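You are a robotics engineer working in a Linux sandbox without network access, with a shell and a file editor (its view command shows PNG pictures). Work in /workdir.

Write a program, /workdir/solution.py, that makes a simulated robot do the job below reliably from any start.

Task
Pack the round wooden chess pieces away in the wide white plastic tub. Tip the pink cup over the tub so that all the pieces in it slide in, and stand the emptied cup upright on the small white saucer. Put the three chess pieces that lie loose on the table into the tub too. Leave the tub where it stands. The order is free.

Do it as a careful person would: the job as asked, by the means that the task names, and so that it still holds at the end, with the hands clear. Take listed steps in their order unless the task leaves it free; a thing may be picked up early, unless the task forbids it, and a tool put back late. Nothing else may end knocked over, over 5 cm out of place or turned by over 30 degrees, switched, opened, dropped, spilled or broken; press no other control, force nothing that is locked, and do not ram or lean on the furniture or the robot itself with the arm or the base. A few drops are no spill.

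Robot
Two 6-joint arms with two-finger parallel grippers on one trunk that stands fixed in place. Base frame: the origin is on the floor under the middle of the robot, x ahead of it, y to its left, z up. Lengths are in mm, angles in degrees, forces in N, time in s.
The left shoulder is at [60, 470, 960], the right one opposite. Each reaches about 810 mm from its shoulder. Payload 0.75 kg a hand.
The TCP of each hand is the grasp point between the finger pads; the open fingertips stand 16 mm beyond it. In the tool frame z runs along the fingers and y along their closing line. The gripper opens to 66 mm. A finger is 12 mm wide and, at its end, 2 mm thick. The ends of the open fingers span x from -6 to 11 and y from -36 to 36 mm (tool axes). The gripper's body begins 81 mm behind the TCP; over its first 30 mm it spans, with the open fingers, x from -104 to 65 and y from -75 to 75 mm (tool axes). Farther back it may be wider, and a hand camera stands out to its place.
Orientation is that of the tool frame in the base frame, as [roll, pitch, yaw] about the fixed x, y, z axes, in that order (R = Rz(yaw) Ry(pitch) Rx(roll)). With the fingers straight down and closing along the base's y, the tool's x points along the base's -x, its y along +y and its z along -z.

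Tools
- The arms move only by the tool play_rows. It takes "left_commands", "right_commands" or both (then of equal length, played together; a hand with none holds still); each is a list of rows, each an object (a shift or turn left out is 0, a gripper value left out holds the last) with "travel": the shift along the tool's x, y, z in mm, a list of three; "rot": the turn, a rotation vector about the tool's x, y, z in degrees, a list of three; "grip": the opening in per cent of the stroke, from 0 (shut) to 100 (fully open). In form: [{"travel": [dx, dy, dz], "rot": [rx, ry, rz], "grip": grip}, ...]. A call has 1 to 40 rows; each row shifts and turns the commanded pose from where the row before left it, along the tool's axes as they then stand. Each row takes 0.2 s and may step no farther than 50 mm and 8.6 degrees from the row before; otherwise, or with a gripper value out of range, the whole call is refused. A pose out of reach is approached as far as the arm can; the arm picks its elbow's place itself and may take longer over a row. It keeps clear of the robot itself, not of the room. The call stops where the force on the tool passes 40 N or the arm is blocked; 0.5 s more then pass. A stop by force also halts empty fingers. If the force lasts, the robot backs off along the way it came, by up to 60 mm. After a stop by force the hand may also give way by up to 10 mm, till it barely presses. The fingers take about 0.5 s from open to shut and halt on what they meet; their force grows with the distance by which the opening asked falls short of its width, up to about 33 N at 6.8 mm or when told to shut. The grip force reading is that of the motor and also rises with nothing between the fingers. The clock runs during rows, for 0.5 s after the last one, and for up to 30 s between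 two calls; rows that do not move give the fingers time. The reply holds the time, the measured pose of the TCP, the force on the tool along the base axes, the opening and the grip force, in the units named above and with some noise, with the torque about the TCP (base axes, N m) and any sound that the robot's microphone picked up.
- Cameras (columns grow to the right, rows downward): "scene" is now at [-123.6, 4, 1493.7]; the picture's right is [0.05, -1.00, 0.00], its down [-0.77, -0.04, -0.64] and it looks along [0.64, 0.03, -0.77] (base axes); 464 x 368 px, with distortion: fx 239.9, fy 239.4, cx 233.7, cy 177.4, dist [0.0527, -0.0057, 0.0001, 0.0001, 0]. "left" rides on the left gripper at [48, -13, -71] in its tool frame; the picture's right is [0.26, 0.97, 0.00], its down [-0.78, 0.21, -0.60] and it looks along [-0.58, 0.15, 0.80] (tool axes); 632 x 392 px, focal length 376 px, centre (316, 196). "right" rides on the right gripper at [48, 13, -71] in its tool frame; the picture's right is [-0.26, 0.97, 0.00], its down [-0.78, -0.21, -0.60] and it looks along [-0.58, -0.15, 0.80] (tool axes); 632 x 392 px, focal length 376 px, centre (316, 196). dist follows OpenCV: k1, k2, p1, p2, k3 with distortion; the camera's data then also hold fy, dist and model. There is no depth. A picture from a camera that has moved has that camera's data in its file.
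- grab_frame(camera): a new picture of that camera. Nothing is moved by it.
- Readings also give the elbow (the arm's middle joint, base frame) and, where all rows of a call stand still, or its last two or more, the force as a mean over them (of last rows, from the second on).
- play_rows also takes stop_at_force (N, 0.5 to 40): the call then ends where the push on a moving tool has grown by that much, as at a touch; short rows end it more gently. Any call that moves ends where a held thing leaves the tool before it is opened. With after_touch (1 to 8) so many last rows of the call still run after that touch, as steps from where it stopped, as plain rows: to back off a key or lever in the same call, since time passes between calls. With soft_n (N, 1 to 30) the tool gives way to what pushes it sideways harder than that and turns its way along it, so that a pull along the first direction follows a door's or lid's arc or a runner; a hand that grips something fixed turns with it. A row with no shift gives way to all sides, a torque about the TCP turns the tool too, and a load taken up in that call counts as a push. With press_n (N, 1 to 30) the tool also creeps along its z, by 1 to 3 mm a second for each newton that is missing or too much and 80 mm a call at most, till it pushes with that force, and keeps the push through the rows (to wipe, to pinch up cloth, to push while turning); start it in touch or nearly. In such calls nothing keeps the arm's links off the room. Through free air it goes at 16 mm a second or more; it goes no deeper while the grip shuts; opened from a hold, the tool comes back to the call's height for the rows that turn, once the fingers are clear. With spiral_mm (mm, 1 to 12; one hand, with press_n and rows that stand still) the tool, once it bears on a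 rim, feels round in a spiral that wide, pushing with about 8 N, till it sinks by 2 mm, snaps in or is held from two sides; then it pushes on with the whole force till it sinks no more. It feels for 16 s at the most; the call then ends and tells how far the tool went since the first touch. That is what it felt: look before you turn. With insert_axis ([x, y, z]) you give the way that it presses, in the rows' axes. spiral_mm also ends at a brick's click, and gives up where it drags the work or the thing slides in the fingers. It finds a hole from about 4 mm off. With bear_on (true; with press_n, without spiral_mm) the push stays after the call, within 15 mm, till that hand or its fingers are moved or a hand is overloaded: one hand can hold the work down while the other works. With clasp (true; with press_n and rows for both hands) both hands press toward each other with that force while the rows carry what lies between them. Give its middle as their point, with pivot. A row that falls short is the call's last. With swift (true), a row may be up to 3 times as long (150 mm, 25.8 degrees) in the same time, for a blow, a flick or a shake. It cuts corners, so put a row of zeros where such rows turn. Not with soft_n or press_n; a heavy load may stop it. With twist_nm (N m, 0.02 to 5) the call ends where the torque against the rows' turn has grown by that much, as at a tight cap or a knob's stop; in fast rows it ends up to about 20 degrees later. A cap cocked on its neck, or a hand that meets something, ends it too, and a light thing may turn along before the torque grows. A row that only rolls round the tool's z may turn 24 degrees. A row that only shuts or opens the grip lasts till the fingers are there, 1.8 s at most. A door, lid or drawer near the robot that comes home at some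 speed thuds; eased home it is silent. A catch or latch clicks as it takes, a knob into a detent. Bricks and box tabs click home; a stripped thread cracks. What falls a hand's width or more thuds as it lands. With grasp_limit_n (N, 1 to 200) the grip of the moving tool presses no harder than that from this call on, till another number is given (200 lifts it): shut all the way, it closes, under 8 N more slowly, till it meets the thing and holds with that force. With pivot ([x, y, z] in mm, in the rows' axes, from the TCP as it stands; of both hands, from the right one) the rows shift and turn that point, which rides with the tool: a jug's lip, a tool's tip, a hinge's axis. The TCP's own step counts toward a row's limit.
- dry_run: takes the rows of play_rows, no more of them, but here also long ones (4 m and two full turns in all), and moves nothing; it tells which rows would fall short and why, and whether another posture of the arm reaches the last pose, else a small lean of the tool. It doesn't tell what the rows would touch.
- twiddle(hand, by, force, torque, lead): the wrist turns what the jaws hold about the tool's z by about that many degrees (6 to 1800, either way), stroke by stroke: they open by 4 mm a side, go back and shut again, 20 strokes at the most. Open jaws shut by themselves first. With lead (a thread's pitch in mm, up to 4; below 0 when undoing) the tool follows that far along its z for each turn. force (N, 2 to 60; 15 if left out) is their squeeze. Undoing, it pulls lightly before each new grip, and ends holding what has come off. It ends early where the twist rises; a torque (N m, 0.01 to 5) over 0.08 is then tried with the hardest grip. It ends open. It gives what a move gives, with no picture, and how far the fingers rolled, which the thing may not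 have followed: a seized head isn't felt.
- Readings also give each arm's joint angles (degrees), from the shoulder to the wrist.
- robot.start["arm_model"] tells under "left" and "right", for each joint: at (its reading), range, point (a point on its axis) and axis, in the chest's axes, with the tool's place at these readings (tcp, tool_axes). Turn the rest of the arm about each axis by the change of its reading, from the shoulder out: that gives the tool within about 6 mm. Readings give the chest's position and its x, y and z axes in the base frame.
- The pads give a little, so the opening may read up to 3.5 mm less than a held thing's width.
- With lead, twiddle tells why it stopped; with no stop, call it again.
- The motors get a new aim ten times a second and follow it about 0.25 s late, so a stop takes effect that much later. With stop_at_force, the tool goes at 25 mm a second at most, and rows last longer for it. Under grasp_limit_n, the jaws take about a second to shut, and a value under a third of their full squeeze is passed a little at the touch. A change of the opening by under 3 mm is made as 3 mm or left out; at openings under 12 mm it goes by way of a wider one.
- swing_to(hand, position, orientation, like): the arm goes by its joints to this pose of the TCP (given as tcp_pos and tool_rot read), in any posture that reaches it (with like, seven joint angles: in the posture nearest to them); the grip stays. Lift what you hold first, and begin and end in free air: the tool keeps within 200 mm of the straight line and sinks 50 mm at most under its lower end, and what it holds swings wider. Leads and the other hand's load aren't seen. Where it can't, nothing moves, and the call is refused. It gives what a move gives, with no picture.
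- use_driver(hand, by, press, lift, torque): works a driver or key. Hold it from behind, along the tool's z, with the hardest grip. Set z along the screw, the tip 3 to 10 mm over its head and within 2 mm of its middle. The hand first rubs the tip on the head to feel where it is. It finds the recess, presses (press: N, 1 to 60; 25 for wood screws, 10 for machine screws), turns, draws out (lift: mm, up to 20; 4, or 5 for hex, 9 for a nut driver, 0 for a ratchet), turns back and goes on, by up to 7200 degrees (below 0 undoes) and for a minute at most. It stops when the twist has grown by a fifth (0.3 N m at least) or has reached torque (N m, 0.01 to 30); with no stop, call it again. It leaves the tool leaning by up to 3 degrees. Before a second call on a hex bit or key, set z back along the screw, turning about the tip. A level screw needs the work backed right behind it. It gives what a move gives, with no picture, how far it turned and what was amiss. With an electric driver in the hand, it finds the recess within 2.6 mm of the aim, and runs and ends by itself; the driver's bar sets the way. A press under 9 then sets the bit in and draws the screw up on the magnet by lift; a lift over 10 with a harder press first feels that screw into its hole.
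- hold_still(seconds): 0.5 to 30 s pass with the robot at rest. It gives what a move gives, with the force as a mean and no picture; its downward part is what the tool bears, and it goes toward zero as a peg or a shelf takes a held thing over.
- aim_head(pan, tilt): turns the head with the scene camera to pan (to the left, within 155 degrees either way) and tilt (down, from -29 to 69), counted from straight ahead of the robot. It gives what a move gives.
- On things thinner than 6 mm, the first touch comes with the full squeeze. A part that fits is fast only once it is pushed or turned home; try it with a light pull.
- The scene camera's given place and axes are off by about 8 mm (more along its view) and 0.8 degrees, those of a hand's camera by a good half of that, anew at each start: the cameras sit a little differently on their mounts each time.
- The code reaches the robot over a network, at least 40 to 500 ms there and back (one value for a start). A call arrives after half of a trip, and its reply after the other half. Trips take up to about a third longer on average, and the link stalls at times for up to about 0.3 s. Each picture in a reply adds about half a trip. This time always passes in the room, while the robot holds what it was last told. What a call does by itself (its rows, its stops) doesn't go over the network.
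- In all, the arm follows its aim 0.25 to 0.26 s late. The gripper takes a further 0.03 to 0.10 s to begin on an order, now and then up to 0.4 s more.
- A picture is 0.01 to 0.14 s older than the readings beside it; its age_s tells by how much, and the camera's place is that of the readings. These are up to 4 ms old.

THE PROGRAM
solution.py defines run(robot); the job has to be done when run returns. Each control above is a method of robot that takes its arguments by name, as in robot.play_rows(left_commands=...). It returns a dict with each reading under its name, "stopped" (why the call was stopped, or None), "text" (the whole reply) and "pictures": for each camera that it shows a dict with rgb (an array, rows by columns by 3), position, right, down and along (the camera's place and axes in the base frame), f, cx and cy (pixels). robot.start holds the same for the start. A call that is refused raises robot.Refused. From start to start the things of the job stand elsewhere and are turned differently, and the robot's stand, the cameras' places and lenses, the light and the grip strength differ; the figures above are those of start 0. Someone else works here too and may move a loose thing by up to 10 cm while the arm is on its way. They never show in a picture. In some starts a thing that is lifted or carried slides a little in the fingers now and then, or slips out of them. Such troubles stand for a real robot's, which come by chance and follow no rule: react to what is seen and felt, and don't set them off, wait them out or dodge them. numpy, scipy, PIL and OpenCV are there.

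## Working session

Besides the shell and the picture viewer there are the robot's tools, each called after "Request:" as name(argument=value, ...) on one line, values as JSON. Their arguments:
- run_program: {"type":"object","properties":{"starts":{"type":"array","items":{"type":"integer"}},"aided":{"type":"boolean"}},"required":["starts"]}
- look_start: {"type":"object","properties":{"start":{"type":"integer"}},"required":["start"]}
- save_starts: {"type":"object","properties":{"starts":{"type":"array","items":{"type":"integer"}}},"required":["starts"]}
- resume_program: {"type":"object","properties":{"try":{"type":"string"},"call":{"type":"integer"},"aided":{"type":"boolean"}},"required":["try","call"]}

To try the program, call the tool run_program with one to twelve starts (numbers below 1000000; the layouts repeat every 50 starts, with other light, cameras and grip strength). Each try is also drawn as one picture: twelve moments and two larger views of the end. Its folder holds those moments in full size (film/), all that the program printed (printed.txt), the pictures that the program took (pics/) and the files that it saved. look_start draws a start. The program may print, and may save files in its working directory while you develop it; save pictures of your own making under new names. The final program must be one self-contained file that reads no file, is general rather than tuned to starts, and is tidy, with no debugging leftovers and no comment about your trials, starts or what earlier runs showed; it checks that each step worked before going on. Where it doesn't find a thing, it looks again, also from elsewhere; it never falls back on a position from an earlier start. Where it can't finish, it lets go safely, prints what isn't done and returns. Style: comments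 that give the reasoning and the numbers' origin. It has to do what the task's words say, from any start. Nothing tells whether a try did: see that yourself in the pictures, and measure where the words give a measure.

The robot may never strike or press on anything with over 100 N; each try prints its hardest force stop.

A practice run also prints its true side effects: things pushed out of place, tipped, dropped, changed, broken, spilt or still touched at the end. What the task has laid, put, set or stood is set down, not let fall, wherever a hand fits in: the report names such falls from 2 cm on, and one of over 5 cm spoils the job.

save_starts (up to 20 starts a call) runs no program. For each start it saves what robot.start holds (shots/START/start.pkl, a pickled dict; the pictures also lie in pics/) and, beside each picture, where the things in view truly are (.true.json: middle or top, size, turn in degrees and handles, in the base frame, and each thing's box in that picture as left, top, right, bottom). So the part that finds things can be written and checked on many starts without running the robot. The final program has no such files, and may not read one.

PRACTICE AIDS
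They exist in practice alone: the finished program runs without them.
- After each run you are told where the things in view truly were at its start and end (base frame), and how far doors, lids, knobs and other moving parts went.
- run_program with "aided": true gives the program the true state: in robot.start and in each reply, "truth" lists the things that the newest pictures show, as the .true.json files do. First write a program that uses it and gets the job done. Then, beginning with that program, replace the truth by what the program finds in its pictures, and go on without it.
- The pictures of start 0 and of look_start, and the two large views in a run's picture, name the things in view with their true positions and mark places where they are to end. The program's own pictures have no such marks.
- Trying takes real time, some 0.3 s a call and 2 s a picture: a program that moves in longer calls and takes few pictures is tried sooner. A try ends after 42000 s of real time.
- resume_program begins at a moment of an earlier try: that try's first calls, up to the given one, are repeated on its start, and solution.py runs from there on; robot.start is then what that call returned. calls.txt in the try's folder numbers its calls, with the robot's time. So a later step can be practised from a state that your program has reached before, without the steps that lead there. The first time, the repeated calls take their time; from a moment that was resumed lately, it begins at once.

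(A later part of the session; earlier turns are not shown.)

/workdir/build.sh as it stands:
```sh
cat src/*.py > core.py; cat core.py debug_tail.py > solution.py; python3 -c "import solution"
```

```bash
cd /workdir && cat src/e_plan.py
```

```text
# ---------------------------------------------------------------------------------- planning

# Paces, as the most mm and degrees in one row of 0.2 s.
FREE, CARRY, GENTLE = (100, 20), (60, 14), (24, 7)

TUB_FLOOR, TUB_FLOOR_RADIUS = 3.0, 60.0     # the wall flares from there to the rim
HOVER = 45.0            # from this far above its grasp the hand has its last look at a piece
CUP_TILT = 46.0         # any flatter, and the bracket under the hand nears the table
CUP_GRIP_HEIGHT = 30.0  # the tapered cup leaves 2 mm a side to the open fingers here
CUP_SEAT = 7.0          # how high the cup's foot stands in the saucer's bowl
POUR_TILT = 80.0        # half a roll at this tilt tips the cup by 126 degrees


def hand_points(width):
    """Points all over the hand, in tool axes; the first eight are the fingertips' corners."""
    left, right = fingers(width)
    tips, roots = np.vstack([left[:4], right[:4]]), np.vstack([left[4:], right[4:]])
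    return np.vstack([tips + share * (roots - tips) for share in np.linspace(0, 1, 5)]
                     + [RAIL, CAMERA, BRACKET, WRIST])


def rows_needed(start, q):
    """About how many rows a move takes, for comparing plans."""
    return np.abs((q - start) / [12, 10, 12, 18, 18, 22]).max(-1)


class Planner:
    """Chooses among many ways of doing a step the one that is in reach, clear and short."""

    def __init__(self, world):
        self.world = world

    def clearance(self, arm, q, width=OPEN, spare=(), load=(), reach_down=0):
        """The hand's and its load's least distance from the table, the deck and the things.

        The things in spare don't count, and the fingertips may come reach_down mm nearer the table.
        """
        world = self.world
        local = np.vstack([hand_points(width), np.reshape(load, (-1, 3))])
        gaps = []
        for joints in (q - arm.offset, q):      # the robot guards its deck by the read pose
            p, R = arm.pose(joints)
            x, y, z = np.moveaxis(R @ local.T + p[..., None], -2, 0)
            gaps.append(np.maximum(x - DECK_FRONT, z - DECK_TOP))
        z = z - world.table
        gaps.append(z + reach_down * (np.arange(len(local)) < 8))
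        standing = [(thing.shape, thing.foot) for thing in world.things if thing not in spare]
        for shape, foot in standing + [(PIECE, foot) for foot in world.packed]:
            r = np.hypot(x - foot[0], y - foot[1])
            gap = np.maximum(r - shape.radius, z + world.table - foot[2] - shape.height)
            if shape is TUB:
                gap = np.maximum(gap, 0.6 * z - 0.8 * (r - TUB_FLOOR_RADIUS - 2))
            gaps.append(gap)
        return np.min(gaps, (0, -1))

    def choose(self, arm, start, stages, cost, least, **checks):
        """The best of many candidates, each a row of tool poses (stages) to be gone through.

        Gives its cost, its joint angles at each stage and its number, or None if none will do.
        """
        path, q = [], start
        for p, R in stages:
            q = arm.solve(p, R, q)
            path.append(q)
        path = np.stack(path, 1)
        read = path - arm.offset
        spare = np.minimum(read - arm.limits[0], arm.limits[1] - read).min((1, 2))
        bend = np.abs(read[..., 4]).min(1)      # a straight wrist can turn either of two ways
        step = np.abs(np.diff(path, axis=1)).max((1, 2), initial=0)
        cost = cost + rows_needed(start, path[:, 0]) + 0.1 * np.maximum(25 - bend, 0)
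        cost += 0.2 * np.maximum(15 - spare, 0)
        numbers = np.flatnonzero((spare > 4) & (bend > 10) & (step < 60))
        numbers = numbers[np.argsort(cost[numbers])]
        for batch in np.split(numbers, range(80, len(numbers), 80)):
            if len(batch):
                gap = self.clearance(arm, path[batch], **checks).min(1)
                total = np.where(gap > least, cost[batch] + 0.4 * np.maximum(18 - gap, 0), np.inf)
                if np.isfinite(total.min()):
                    best = batch[total.argmin()]
                    return total.min(), path[best], best
        return None

    def raised(self, arm, q, by):
        p, R = arm.pose(q)
        return arm.solve(p + by * UP, R, q) if by else q

    def route(self, arm, start, goal, **checks):
        """Joint angles to pass on the way from start to goal, no higher than it takes to be clear."""
        ends = self.clearance(arm, np.array([start, goal]), **checks)
        shares = np.linspace(0, 1, 15)[:, None]
        need = np.minimum(22, np.minimum(ends[0] - 2 + 150 * shares, ends[1] + 148 - 150 * shares))
        best = None
        for rise, fall in sorted(zip(*grid(*[(0, 45, 90, 150)] * 2)), key=sum):
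            a, b = self.raised(arm, start, rise), self.raised(arm, goal, fall)
            ups = self.clearance(arm, np.array([a, b]), **checks)
            need = np.minimum(22, np.minimum(ups[0] - 2 + 100 * shares, ups[1] + 98 - 100 * shares))
            gap = self.clearance(arm, a + shares * (b - a), **checks)
            path = [a] * bool(rise) + [b] * bool(fall) + [goal]
            if np.all((np.array(path) > arm.limits[0]) & (np.array(path) < arm.limits[1])):
                if np.all(gap >= need[:, 0]) and gap[2:-2].min() > 12:
                    return path
                if best is None or gap[1:-1].min() > best[0]:
                    best = gap[1:-1].min(), path
        return best[1] if best else [goal]

    @staticmethod
    def over_piece(foot, R):
        """Where the TCP grips a piece: its middle between the pads, the fingertips just down."""
        tips = R @ FINGER[:2].T
        p = foot + (0.5 - tips[..., 2, :].min(-1))[..., None] * UP
        along = (p[..., 2] - foot[..., 2] - PIECE.level) / -R[..., 2, 2]
        return p - (along[..., None] * R[..., 2] + 2.5 * R[..., 0]) * [1, 1, 0]

    def pick(self, arm, piece, start, tilts, avoid=()):
        """Hover over a piece and grip it. Gives the plan and the tilt."""
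        heading, tilt = grid(np.arange(0, 360, 15), tilts)
        R = aim(heading, tilt)
        p = self.over_piece(piece.foot, R)
        cost = np.abs(tilt) / 6
        for failed in avoid:
            cost = cost + 8 * (np.sum(R[..., 1] * failed[:, 1], -1)**2)
        plan = self.choose(arm, start, [(p + HOVER * UP, R), (p, R)], cost, 3,
                           spare=[piece], reach_down=30)
        return plan and (*plan[:2], tilt[plan[2]])

    def put(self, arm, start, tilt):
        """Hover over a free spot of the tub's floor and set a piece down that is held at tilt."""
        tub = self.world.the(TUB)
        spots = np.vstack([40 * CIRCLE[::4], 20 * CIRCLE[::8], [0, 0, 0]]) + tub.foot + TUB_FLOOR * UP
        crowding = np.zeros(len(spots))
        for foot in self.world.packed:
            crowding += np.maximum(44 - norm((spots - foot)[:, :2]), 0)
        spot, heading, slant = grid(np.arange(len(spots)), np.arange(0, 360, 30), (0, -12, 12, -24, 24))
        R = aim(heading, tilt + slant)
        p = self.over_piece(spots[spot], R) + (2 + 0.2 * np.abs(slant))[:, None] * UP
        return self.choose(arm, start, [(p + 85 * UP, R), (p, R)],
                           crowding[spot] + np.abs(slant) / 3, 2, width=44, reach_down=30)

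    def cup_stages(self, foot, heading, axes=None):
        """Tool poses beside a standing cup, and round it."""
        R = aim(heading, CUP_TILT, 180) if axes is None else axes
        p = foot + CUP_GRIP_HEIGHT * UP
        back = about(2, heading) @ [-58, 0, 14]
        return [(p + back + 60 * UP, R), (p + back, R), (p + 0 * back, R), (p + 0 * back + 60 * UP, R)]

    def take_cup(self, arm, start):
        cup = self.world.the(CUP)
        heading = np.arange(0, 360, 6.0)
        plan = self.choose(arm, start, self.cup_stages(cup.foot, heading), 0 * heading, 5, spare=[cup])
        return plan and (*plan[:2], heading[plan[2]])

    def pour(self, arm, start, load):
        """Roll the cup over above the tub, with its lip about as low as the tub's rim."""
        tub = self.world.the(TUB)
        heading, way, height, past = grid(np.arange(0, 360, 12), (-1, 1), (100, 115, 135), (20, 0, -20))
        p = tub.foot + (about(2, heading) @ [1, 0, 0]) * past[:, None]
        stages = []
        for share in np.linspace(0, 1, 8):
            R = aim(heading, CUP_TILT + (POUR_TILT - CUP_TILT) * share, 180 + 170 * way * share)
            stages.append((p + (140 + (height - 140) * share**2)[:, None] * UP, R))
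        return self.choose(arm, start, stages, height / 8 - past / 12, 10, width=62, load=load,
                           spare=self.world.all(CUP))

    def stand_cup(self, arm, start, foot, hold):
        """Lower the cup, whose foot and axes in tool axes are hold, onto foot, and back away."""
        heading = np.arange(0, 360, 6.0)
        at, axes = hold
        R = about(2, heading) @ aim(0, np.degrees(np.arccos(-axes[2, 2])), 180)
        p = foot - R @ at
        back = about(2, heading) @ [-58, 0, 14]
        stages = [(p + 50 * UP, R), (p, R), (p + back, R), (p + back + 70 * UP, R)]
        return self.choose(arm, start, stages, 0 * heading, 3,
                           spare=self.world.all(CUP) + self.world.all(SAUCER))

    def look_at(self, arm, start, target):
        """A pose from which the hand's camera has the target above the fingers in its picture."""
        heading, tilt, distance = grid(np.arange(0, 360, 20), (-36, -18, 0, 18), (280, 360))
        R = aim(heading, tilt)
        sight = R @ arm.mount[1] @ unit(np.array([0, -0.2, 1]))
        p = target - distance[:, None] * sight - R @ arm.mount[0]
        return self.choose(arm, start, [(p, R)], 6 * sight[:, 2], 40)

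    def rest(self, arm):
        """Out at the arm's own side, clear of the scene camera's view, facing the table."""
        p = arm.shoulder + [270, -arm.side * 70, 50]
        return arm.solve(p, aim(-arm.side * 70, 0), np.array([0, 0, 90, 0, 90, 0]))
```

```bash
cd /workdir && cat src/f_job.py debug_tail.py plantest.py show.py
```

```text
# --------------------------------------------------------------------------------------- job

LOOSE_PIECES = 3
CUP_FORCE = 12


class Stopped(Exception):
    """A move ended before its last row."""


class CannotGoOn(Exception):
    """The rest of a step can't be done."""


class Job:
    def __init__(self, robot):
        self.robot = robot
        self.arms = {name: Arm(name, robot.start) for name in ('left', 'right')}
        self.world = World(self.arms)
        self.plan = Planner(self.world)
        self.put_away = 0
        self.active = None

    def other(self, arm):
        return next(other for other in self.arms.values() if other is not arm)

    def goal(self, arm):
        return arm.queue[-1][2] if arm.queue else arm.joints

    def move(self, arm, q, pace, grip=None):
        start = self.goal(arm)
        p, R = arm.pose(start + np.linspace(0, 1, 7)[:, None] * (q - start))
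        swing = max(norm(turn_vector(a.T @ b)) for a, b in zip(R, R[1:]))
        count = int(6 * max(norm(np.diff(p, axis=0)).max() / pace[0], swing / pace[1])) + 1
        lag = FRICTION * np.clip((q - start) / 0.3, -1, 1) - SAG
        for true in np.linspace(start, q, count + 1)[1:]:
            arm.queue.append((true - arm.offset + lag, grip, true))

    def stay(self, arm, grip=None):
        command = arm.queue[-1][0] if arm.queue else arm.command
        arm.queue.append((command, grip, self.goal(arm)))

    def travel(self, arm, q, pace, grip=None, **checks):
        for via in self.plan.route(arm, self.goal(arm), q, **checks):
            self.move(arm, via, pace, grip)

    def play(self, arm, **options):
        other = self.other(arm)
        while arm.queue:
            count = min(len(arm.queue), 40)
            rows, swift = {}, False
            for each in (arm, other) if other.queue else (arm,):
                while len(each.queue) < count:
                    self.stay(each)
                steps, each.queue = each.queue[:count], each.queue[count:]
                p, R = each.pose(np.array([each.command] + [step[0] for step in steps]))
                rows[each.name + '_commands'] = commands = []
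                for i, (each.command, grip, _) in enumerate(steps):
                    shift, spin = R[i].T @ (p[i + 1] - p[i]), turn_vector(R[i].T @ R[i + 1])
                    swift |= bool(norm(shift) > 49.9 or norm(spin) > 8.55)
                    commands.append({'travel': shift.tolist(), 'rot': spin.tolist()})
                    if grip is not None:
                        commands[-1]['grip'] = grip
            reply = self.robot.play_rows(**rows, **options, **({'swift': True} if swift else {}))
            for each in self.arms.values():
                each.take_reading(reply)
            if reply['stopped'] or any('out of reach' in key for key in reply):
                raise Stopped(reply['text'][:300])

    def use(self, arm):
        if self.active is not arm:
            other = self.other(arm)
            self.travel(other, self.plan.rest(other), FREE)
        self.active = arm

    def look(self, camera):
        shot = self.world.prepare(camera, self.robot.grab_frame(camera=camera)['pictures'][camera])
        self.world.see_vessels(shot)
        self.world.see_pieces(shot)
        return shot

    def survey(self):
        world = self.world
        shots = [world.prepare(name, self.robot.start['pictures'][name]) for name in ('scene', 'left', 'right')]
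        for shot in shots:
            world.see_vessels(shot)
        for shot in shots:
            world.see_pieces(shot)
        if len(world.things) < 6:
            for arm in self.arms.values():
                self.travel(arm, self.plan.rest(arm), FREE)
            self.play(max(self.arms.values(), key=lambda arm: len(arm.queue)))
            for camera in ('scene', 'left', 'right'):
                if len(world.things) < 6:
                    self.look(camera)

    def pack_piece(self):
        world = self.world
        options = []
        for piece in world.all(PIECE):
            for arm in self.arms.values():
                plan = self.plan.pick(arm, piece, self.goal(arm), (0, -12, 12, -24, 24, -36, 36))
                if plan and self.plan.put(arm, plan[1][0], plan[2]):
                    options.append((plan[0] + 4 * (arm is not self.active), arm, piece, plan[1], plan[2]))
        _, arm, piece, (hover, grasp), tilt = min(options, key=lambda option: option[0])
        self.use(arm)
        self.travel(arm, hover, FREE, 100)
        self.play(arm)
        shot = self.look(arm.name)
        if piece not in world.things:
            return
        R = arm.pose(grasp)[1]
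        p = self.plan.over_piece(piece.foot, R)
        self.move(arm, arm.solve(p + 18 * UP, R, grasp), (40, 8))
        self.move(arm, arm.solve(p, R, grasp), GENTLE)
        self.stay(arm)
        self.stay(arm, 0)
        self.play(arm)
        print('piece', arm.name, piece.foot.round(), tilt, arm.pose(arm.joints)[0] - p, arm.width)
        world.things.remove(piece)
        if arm.width < 22:
            self.stay(arm, 100)
            self.move(arm, self.plan.raised(arm, arm.joints, 100), CARRY)
            return
        _, (above, down), _ = self.plan.put(arm, arm.joints, tilt)
        self.move(arm, self.plan.raised(arm, arm.joints, 45), CARRY)
        self.travel(arm, above, CARRY, width=44)
        self.play(arm)
        self.look(arm.name)
        _, (above, down), _ = self.plan.put(arm, arm.joints, tilt)
        self.move(arm, self.plan.raised(arm, down, 22), CARRY)
        self.move(arm, down, GENTLE)
        self.stay(arm)
        self.stay(arm, 66)
        self.move(arm, above, CARRY)
        p, R = arm.pose(down)
        world.packed.append(np.r_[(p + 9 * R[:, 2])[:2], world.table + TUB_FLOOR])
        self.put_away += 1

    def empty_cup(self):
        world, plan = self.world, self.plan
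        nominal = aim(0, CUP_TILT, 180)
        hold = nominal.T @ (-CUP_GRIP_HEIGHT * UP), nominal.T
        load = (CUP.points[::4] + CUP.level * UP) @ hold[1].T + hold[0]
        options = []
        for arm in self.arms.values():
            take = plan.take_cup(arm, self.goal(arm))
            pour = take and plan.pour(arm, take[1][-1], load)
            stand = pour and plan.stand_cup(arm, pour[1][-1], world.the(SAUCER).foot + CUP_SEAT * UP, hold)
            if stand:
                options.append((take[0] + pour[0] + stand[0], arm, take))
        _, arm, (_, path, heading) = min(options, key=lambda option: option[0])
        self.use(arm)
        self.travel(arm, path[0], FREE, 100)
        self.play(arm)
        self.look(arm.name)
        cup = world.the(CUP)
        self.move(arm, arm.solve(*plan.cup_stages(cup.foot, heading)[1], path[1]), CARRY)
        self.play(arm)
        self.look(arm.name)
        cup = world.the(CUP)
        p, R = plan.cup_stages(cup.foot, heading)[2]
        self.move(arm, arm.solve(p, R, path[2]), GENTLE)
        self.play(arm)
        print('at cup', arm.name, heading, (arm.pose(arm.joints)[0] - p) @ about(2, heading))
        self.look(arm.name)
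        self.stay(arm, 0)
        self.play(arm, grasp_limit_n=CUP_FORCE)
        print('width', arm.width)
        self.robot.grab_frame(camera=arm.name)
        world.things.remove(world.the(CUP))
        self.move(arm, plan.raised(arm, arm.joints, 60), CARRY)
        _, path, _ = plan.pour(arm, self.goal(arm), load)
        self.travel(arm, path[0], CARRY, load=load)
        self.play(arm)
        self.robot.grab_frame(camera=arm.name)
        self.robot.grab_frame(camera='scene')
        for q in path[1:]:
            self.move(arm, q, (60, 15))
        self.stay(arm)
        self.play(arm)
        for camera in (arm.name, 'scene', self.other(arm).name):
            self.robot.grab_frame(camera=camera)
        _, path, _ = plan.stand_cup(arm, arm.joints, world.the(SAUCER).foot + CUP_SEAT * UP, hold)
        self.travel(arm, path[0], (70, 20), load=load)
        self.play(arm)
        for camera in (arm.name, 'scene', self.other(arm).name):
            self.robot.grab_frame(camera=camera)
        self.move(arm, path[1], GENTLE)
        self.play(arm)
        print('at saucer', arm.pose(arm.joints)[0] - arm.pose(path[1])[0])
        self.robot.grab_frame(camera=arm.name)
        self.stay(arm, 100)
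        self.move(arm, path[2], GENTLE)
        self.move(arm, path[3], CARRY)
        self.play(arm)
        self.look(arm.name)
        self.travel(arm, plan.rest(arm), FREE)
        self.play(arm)
        self.look('scene')


def run(robot):
    job = Job(robot)
    job.survey()
    for _ in range(6):
        if job.world.all(PIECE):
            job.pack_piece()
    job.empty_cup()


import pickle, time, traceback
np.set_printoptions(suppress=True, precision=1, linewidth=170)
class Tracer:
    def __init__(s, robot):
        s.r = robot; s.start = robot.start; s.Refused = robot.Refused; s.log = [('start', None, robot.start)]
    def __getattr__(s, name):
        def call(**k):
            o = getattr(s.r, name)(**k); s.log.append((name, k, o)); return o
        return call
_run = run
def run(robot):
    t = Tracer(robot)
    try: _run(t)
    except Exception: print(traceback.format_exc()[-900:])
    finally: pickle.dump(t.log, open('log.pkl', 'wb'))
exec(open('ev3.py').read().split('if __name__=="__main__"')[0]); exec(compile(open('src/e_plan.py').read(),'plan','exec'))
nominal = aim(0, CUP_TILT, 180); hold = nominal.T @ (-CUP_GRIP_HEIGHT * UP), nominal.T
load_ = (CUP.points[::4] + CUP.level * UP) @ hold[1].T + hold[0]
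for s in range(30):
    st=pickle.load(open(f'shots/{s}/start.pkl','rb')); T=truth(shot_truth(s)); arms={h:Arm(h,st) for h in ('left','right')}; W=World(arms); P=Planner(W)
    for sh,c in T: W.things.append(Thing(W,sh,c))
    out=''; t0=time.process_time()
    for pc in W.all(PIECE):
        out+=' |'
        for a in arms.values():
            pl=P.pick(a,pc,P.rest(a),(0,-12,12,-24,24,-36,36))
            if pl: pu=P.put(a,pl[1][0],pl[2]); out+=' %s%.0f t%d/%s'%(a.name[0],pl[0],pl[2],pu and '%.0f'%pu[0])
    W.things=[t for t in W.things if t.shape is not PIECE]; out+=' ||'
    for a in arms.values():
        take=P.take_cup(a,P.rest(a)); pour=take and P.pour(a,take[1][-1],load_); stand=pour and P.stand_cup(a,pour[1][-1],W.the(SAUCER).foot+CUP_SEAT*UP,hold)
        if take: out+=' %s %.0f h%d %s / %s / %s'%(a.name[0],take[0],wrap(take[2]),take[1][2][3:].round(),pour and ('%.0f'%pour[0],pour[1][-1][3:].round().tolist(),int(a.pose(pour[1][-1])[0][2]-730)),stand and ('%.0f'%stand[0],stand[1][1][3:].round().tolist()))
    print(s,out,'%.2f'%(time.process_time()-t0))
import pickle,sys,numpy as np,cv2
from mont import mont
def load(run): return pickle.load(open(f'runs/{run}/log.pkl','rb'))
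if __name__=='__main__':
    L=load(sys.argv[1]); a,b=int(sys.argv[2]),int(sys.argv[3]); n=int(sys.argv[4]) if len(sys.argv)>4 else 3
    sc=float(sys.argv[5]) if len(sys.argv)>5 else 1
    ims=[]
    for i,(nm,k,o) in enumerate(L):
        if nm=='grab_frame' and a<=i<=b:
            for c,p in o['pictures'].items():
                im=cv2.resize(p['rgb'][:,:,::-1].copy(),(int(632*sc),int(392*sc)),interpolation=cv2.INTER_AREA); cv2.putText(im,f'{i}{c}',(5,20),0,0.6,(0,255,255),2); ims.append(im)
    cv2.imwrite('view/m.png',mont(ims,n))
```

```bash
cd /workdir && cat dist.py && python3 dist.py; cat ev3.py; cat runs/008_start0/printed.txt; cat runs/008_start0/calls.txt | cut -c1-200; ls runs/008_start0; cat shots/0/pics/*scene*.true.json | head -60
```

```text
exec(open('ev3.py').read().split('if __name__=="__main__"')[0])
for s in range(30):
    T=truth(shot_truth(s)); T.sort(key=lambda a:a[0].name)
    tub=[c for sh,c in T if sh is TUB][0]
    print(s,' '.join('%s(%d,%d) L%d R%d%s |'%(sh.name[0],c[0],c[1],norm(c[:2]-[60,470]),norm(c[:2]-[60,-470]),' t%d'%norm((c-tub)[:2]) if sh is not TUB and norm((c-tub)[:2])<200 else '') for sh,c in T))
0 c(400,200) L434 R751 | p(573,-273) L902 R549 | p(364,-176) L713 R422 | p(330,-42) L578 R506 t172 | s(243,213) L315 R707 | t(498,-2) L643 R640 |
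1 c(450,150) L504 R732 | p(567,-307) L927 R532 | p(272,-107) L614 R420 | p(340,25) L525 R568 | s(233,33) L469 R531 | t(562,-16) L698 R676 |
2 c(450,250) L447 R818 t193 | p(454,-69) L667 R562 t173 | p(272,43) L476 R555 | p(355,18) L539 R570 t197 | s(349,301) L334 R823 | t(542,80) L620 R731 |
3 c(400,200) L434 R751 | p(431,-204) L769 R456 | p(355,5) L550 R559 t175 | p(280,-109) L619 R422 | s(258,227) L313 R724 | t(530,0) L664 R664 |
4 c(450,250) L447 R818 | p(516,-217) L824 R521 | p(306,-77) L599 R463 | p(247,55) L455 R557 | s(333,236) L359 R756 | t(546,30) L655 R697 |
5 c(450,150) L504 R732 | p(585,-215) L863 R583 t165 | p(421,-260) L814 R417 | p(293,-29) L550 R498 | s(303,117) L428 R635 | t(580,-50) L735 R668 |
6 c(500,300) L471 R886 | p(418,-151) L716 R479 | p(433,-82) L666 R538 | p(354,4) L550 R557 | s(305,181) L378 R695 | t(597,99) L652 R782 |
7 c(400,200) L434 R751 | p(502,-329) L913 R463 | p(243,-201) L695 R325 | p(310,-101) L623 R445 t199 | s(277,122) L410 R630 | t(493,-21) L654 R623 |
8 c(450,200) L474 R775 | p(396,-276) L818 R387 | p(485,-137) L740 R539 t169 | p(308,-37) L564 R498 | s(243,168) L353 R663 | t(559,15) L675 R695 |
9 c(450,250) L447 R818 | p(371,-207) L745 R407 | p(283,-105) L616 R427 | p(375,159) L442 R703 | s(251,126) L393 R625 | t(580,50) L668 R735 |
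10 c(400,200) L434 R751 t192 | p(341,-222) L746 R374 | p(236,-198) L690 R323 | p(268,-98) L604 R426 | s(252,67) L446 R570 | t(503,37) L619 R673 |
11 c(500,200) L516 R801 | p(487,-212) L804 R498 | p(347,-175) L705 R411 | p(326,-93) L622 R461 | s(297,134) L411 R648 | t(580,-2) L702 R699 |
12 c(500,-300) L886 R471 | p(416,106) L509 R677 | p(502,78) L590 R704 | p(569,27) L674 R711 | s(703,-293) L997 R666 | t(370,-100) L648 R482 |
13 c(450,150) L504 R732 | p(414,-234) L787 R425 | p(346,-190) L719 R400 | p(246,-3) L508 R502 | s(343,152) L425 R683 | t(547,-37) L703 R651 |
14 c(500,300) L471 R886 | p(515,-229) L834 R514 | p(335,-3) L547 R541 | p(398,66) L526 R633 | s(316,179) L387 R697 | t(593,119) L638 R794 |
15 c(400,200) L434 R751 | p(377,-210) L750 R409 | p(241,-31) L532 R474 | p(289,-8) L530 R515 | s(246,107) L407 R606 | t(497,6) L637 R646 |
16 c(450,200) L474 R775 | p(417,-210) L768 R441 | p(253,-55) L559 R457 | p(406,-104) L670 R503 t178 | s(328,174) L399 R697 | t(567,-26) L709 R673 |
17 c(400,200) L434 R751 | p(511,-179) L790 R536 t180 | p(302,-58) L580 R477 | p(222,3) L494 R499 | s(312,38) L500 R567 | t(530,0) L664 R664 |
18 c(450,150) L504 R732 | p(496,-223) L818 R501 t181 | p(385,-254) L793 R390 | p(362,-16) L572 R545 t174 | s(239,67) L440 R566 | t(534,-46) L700 R635 |
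19 c(450,250) L447 R818 | p(485,-187) L782 R510 | p(237,-41) L540 R464 | p(395,-77) L641 R516 | s(354,247) L369 R774 | t(550,56) L641 R718 |
20 c(400,150) L466 R707 | p(411,-236) L788 R421 | p(278,-85) L596 R442 | p(325,-157) L680 R410 t197 | s(240,109) L403 R606 | t(491,-50) L675 R601 |
21 c(450,250) L447 R818 | p(521,-231) L839 R519 | p(324,-127) L652 R432 | p(253,38) L473 R543 | s(252,141) L380 R640 | t(563,39) L662 R715 |
22 c(500,300) L471 R886 | p(568,-207) L846 R572 | p(326,-65) L597 R484 | p(404,89) L513 R656 t199 | s(381,297) L364 R831 | t(603,98) L658 R785 |
23 c(450,250) L447 R818 | p(383,-186) L731 R430 | p(266,-135) L639 R393 | p(443,-75) L666 R550 t185 | s(327,91) L463 R621 | t(580,50) L668 R735 |
24 c(450,150) L504 R732 | p(517,-237) L841 R512 t197 | p(251,-196) L692 R334 | p(406,-149) L709 R471 | s(236,3) L499 R504 | t(580,-50) L735 R668 |
25 c(500,200) L516 R801 | p(582,-202) L850 R586 t190 | p(345,-173) L703 R411 | p(369,-76) L627 R500 | s(321,50) L494 R581 | t(593,-12) L718 R702 |
26 c(500,100) L574 R720 | p(485,-279) L861 R465 | p(356,-117) L657 R460 | p(486,15) L623 R645 t184 | s(313,21) L515 R552 | t(630,-100) L806 R679 |
27 c(450,250) L447 R818 | p(594,-205) L860 R596 | p(301,-168) L682 R386 | p(355,-3) L557 R552 | s(271,238) L313 R738 | t(561,-2) L688 R685 |
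28 c(400,200) L434 R751 | p(429,-186) L752 R465 | p(251,-42) L546 R468 | p(366,17) L546 R575 t164 | s(286,54) L473 R570 | t(530,0) L664 R664 |
29 c(450,250) L447 R818 | p(469,-193) L779 R493 | p(274,-27) L541 R491 | p(332,-61) L596 R491 | s(335,228) L366 R750 | t(545,48) L642 R709 |
exec(open('ev1.py').read().split("if __name__")[0])
import json
def shot_truth(s):
    T={}
    for f in glob.glob(f'shots/{s}/pics/*.true.json')+glob.glob(f'shots/{s}/*.true.json'):
        d=json.load(open(f)); d=d if isinstance(d,list) else d.get('things',d.get('truth'))
        for t in d: T[t['name']]=t
    return [(None,None,{'truth':[dict(name=n,centre=t.get('centre',t.get('middle'))) for n,t in T.items()]})]
def logs():
    for s in [1,3,7,8,10,12,20,23]:
        L=load(f'005_start{s}'); yield s,L,truth(L)
    for s in range(30):
        yield s,[('start',None,pickle.load(open(f'shots/{s}/start.pkl','rb')))],truth(shot_truth(s))
def replay(L,W,arms):
    st=L[0][2]
    shots=[W.prepare(c,st['pictures'][c]) for c in ('scene','left','right')]
    for sh in shots: W.see_vessels(sh)
    for sh in shots: W.see_pieces(sh)
    for i,(n,k,o) in enumerate(L[1:],1):
        if 'left_tcp_pos' in o:
            for a in arms.values(): a.take_reading(o)
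        if n=='grab_frame':
            c=k['camera']; sh=W.prepare(c,o['pictures'][c]); W.see_vessels(sh); W.see_pieces(sh)
if __name__=="__main__":
  F=[]
  for s,L,T in logs():
    st=L[0][2]; arms={h:Arm(h,st) for h in ('left','right')}; W=World(arms); sight=W.sight
    def mysight(shot,shape):
        out=[]
        for new in sight(shot,shape):
            v=shot.view; ds=[norm((c-new.on_table)[:2]) for sh,c in T if sh is shape]
            if not ds: continue
            ok=min(ds)<25+.06*norm(new.vector)
            if ok: out.append(new)
            if W.within_other(v,new): continue
            u=v.project(shape.points+new.place); c=v.project(new.place); h=u[cv2.convexHull(u.astype(np.float32),returnPoints=False).ravel()]
            def col(px):
                m=sample(np.where(v.hidden,np.float32('nan'),np.float32(0)),px[None])[0]; return np.stack([sample(np.ascontiguousarray(v.log[...,k]),px[None])[0] for k in range(3)],1)[np.isfinite(m)]
            I=col(np.vstack([c+(h-c)*k for k in (.3,.6,.8)])); O=col(c+(h-c)*(1+(4+.1*shape.radius+2*shape.radius/new.size+8)/shape.radius))
            if len(O)<3: continue
            i=np.median(I,0); o=np.median(O,0); w=O[:,0]-O[:,2]; g=O@[1,-2,1]
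            F.append((shape.name,ok,s,new.size,new.seen,new.good,i[0]-i[2],i@[1,-2,1],i[0],i[0]-o[0],o[0]-o[2],o[0],((w>.01)&(w<.45)&(g<.02)&(O[:,0]>4.6)).mean()))
        return out
    W.sight=mysight; replay(L,W,arms)
  np.set_printoptions(precision=2)
  print('s size seen good warm mag R dR owarm oR tableshare')
  for n in ('piece','cup','saucer','tub'):
    A=np.array([f[2:] for f in F if f[0]==n and f[1]]); print(n,len(A)); print(np.percentile(A,[0,1,5,50,95,100],axis=0))
    B=np.array([f[2:] for f in F if f[0]==n and not f[1]]); print('false',len(B))
    if len(B)>25: print(np.percentile(B,[0,5,50,95,99,100],axis=0)); B=B[(B[:,4]>.3)&(B[:,-1]>.3)|(B[:,3]>.8)]
    print(B)
    if n=='piece': print('weak true'); print(A[(A[:,4]<.45)|(A[:,3]<.75)])
piece right [ 366. -178.  730.] 0 [4.  3.1 4.7] 29.3
piece right [333. -44. 730.] 0 [3.  1.2 2.2] 30.4
piece right [ 573. -274.  730.] 0 [0.9 2.4 1.7] 30.4
at cup left 30.0 [-1.3 -0.9  2. ]
width 58.5
at saucer [ 1.1 -1.7  5.8]
1 1.8 s play_rows
2 1.9 s grab_frame
3 3.7 s play_rows
4 5.5 s play_rows
5 5.6 s grab_frame
6 8.5 s play_rows
7 8.5 s grab_frame
8 10.7 s play_rows
9 12.4 s play_rows
10 12.5 s grab_frame
11 16.3 s play_rows
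12 16.3 s grab_frame
13 18.5 s play_rows
14 20.7 s play_rows
15 20.7 s grab_frame
16 22.6 s play_rows
17 22.6 s grab_frame
18 23.7 s play_rows
19 23.7 s grab_frame
20 25.1 s play_rows
21 25.1 s grab_frame
22 26.6 s play_rows
23 26.6 s grab_frame
24 28.9 s play_rows
25 29.0 s grab_frame
26 29.1 s grab_frame
27 32.7 s play_rows
28 32.7 s grab_frame
29 32.8 s grab_frame
30 32.9 s grab_frame
31 35.9 s play_rows
32 35.9 s grab_frame
33 36.0 s grab_frame
34 36.1 s grab_frame
35 37.3 s play_rows
36 37.3 s grab_frame
37 39.3 s play_rows
38 39.4 s grab_frame
39 40.8 s play_rows
40 40.9 s grab_frame
calls.txt
film
film.png
log.pkl
pics
printed.txt
solution.py
{"time_s": 0.0, "things": [{"name": "plastic cup", "centre": [400.0, 200.0, 755.0], "size": [64.0, 64.0, 50.0], "yaw": 90.0, "tilt": 0, "foot_top_z": [730.0, 780.0], "box": [180, 183, 198, 204]}, {"name": "coconut basin", "centre": [498.0, -2.0, 760.0], "size": [213.0, 213.0, 61.0], "yaw": -107.0, "tilt": 0, "foot_top_z": [730.0, 791.0], "box": [215, 149, 273, 194]}, {"name": "red adviser chess piece", "centre": [400.0, 200.0, 755.0], "size": [32.0, 30.0, 14.0], "yaw": 90.0, "tilt": 0, "foot_top_z": [748.0, 762.0], "box": [185, 189, 194, 196]}, {"name": "red elephant chess piece", "centre": [400.0, 200.0, 741.0], "size": [32.0, 30.0, 14.0], "yaw": 90.0, "tilt": 0, "foot_top_z": [734.0, 748.0]}, {"name": "dipping dish", "centre": [243.0, 213.0, 741.0], "size": [80.0, 80.0, 22.0], "yaw": 34.0, "tilt": 0, "foot_top_z": [730.0, 752.0], "box": [166, 222, 191, 241]}, {"name": "black general chess piece", "centre": [573.0, -273.0, 737.0], "size": [32.0, 30.0, 14.0], "yaw": 49.0, "tilt": 0, "foot_top_z": [730.0, 744.0], "box": [304, 162, 312, 169]}, {"name": "black elephant chess piece", "centre": [364.0, -176.0, 737.0], "size": [32.0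, 30.0, 14.0], "yaw": -63.0, "tilt": 0, "foot_top_z": [730.0, 744.0], "box": [286, 203, 295, 212]}, {"name": "red horse chess piece", "centre": [330.0, -42.0, 737.0], "size": [32.0, 30.0, 14.0], "yaw": -158.0, "tilt": 0, "foot_top_z": [730.0, 744.0], "box": [250, 210, 259, 219]}, {"name": "folding table", "centre": [450.0, 0.0, 365.0], "size": [800.0, 600.0, 730.0], "yaw": 90.0, "tilt": 0, "foot_top_z": [0.0, 730.0], "box": [124, 136, 364, 248]}]}
```

```bash
cd /workdir && sed -i 's/^TUB_FLOOR, TUB_FLOOR_RADIUS = 3.0/TUB_FLOOR, TUB_FLOOR_RADIUS = 4.0/; s/^CUP_SEAT = 7.0 /CUP_SEAT = 12.0/' src/e_plan.py && sh build.sh && grep -n "CUP_SEAT =\|TUB_FLOOR, " solution.py
```

```text
660:TUB_FLOOR, TUB_FLOOR_RADIUS = 4.0, 60.0     # the wall flares from there to the rim
664:CUP_SEAT = 12.0         # how high the cup's foot stands in the saucer's bowl
```

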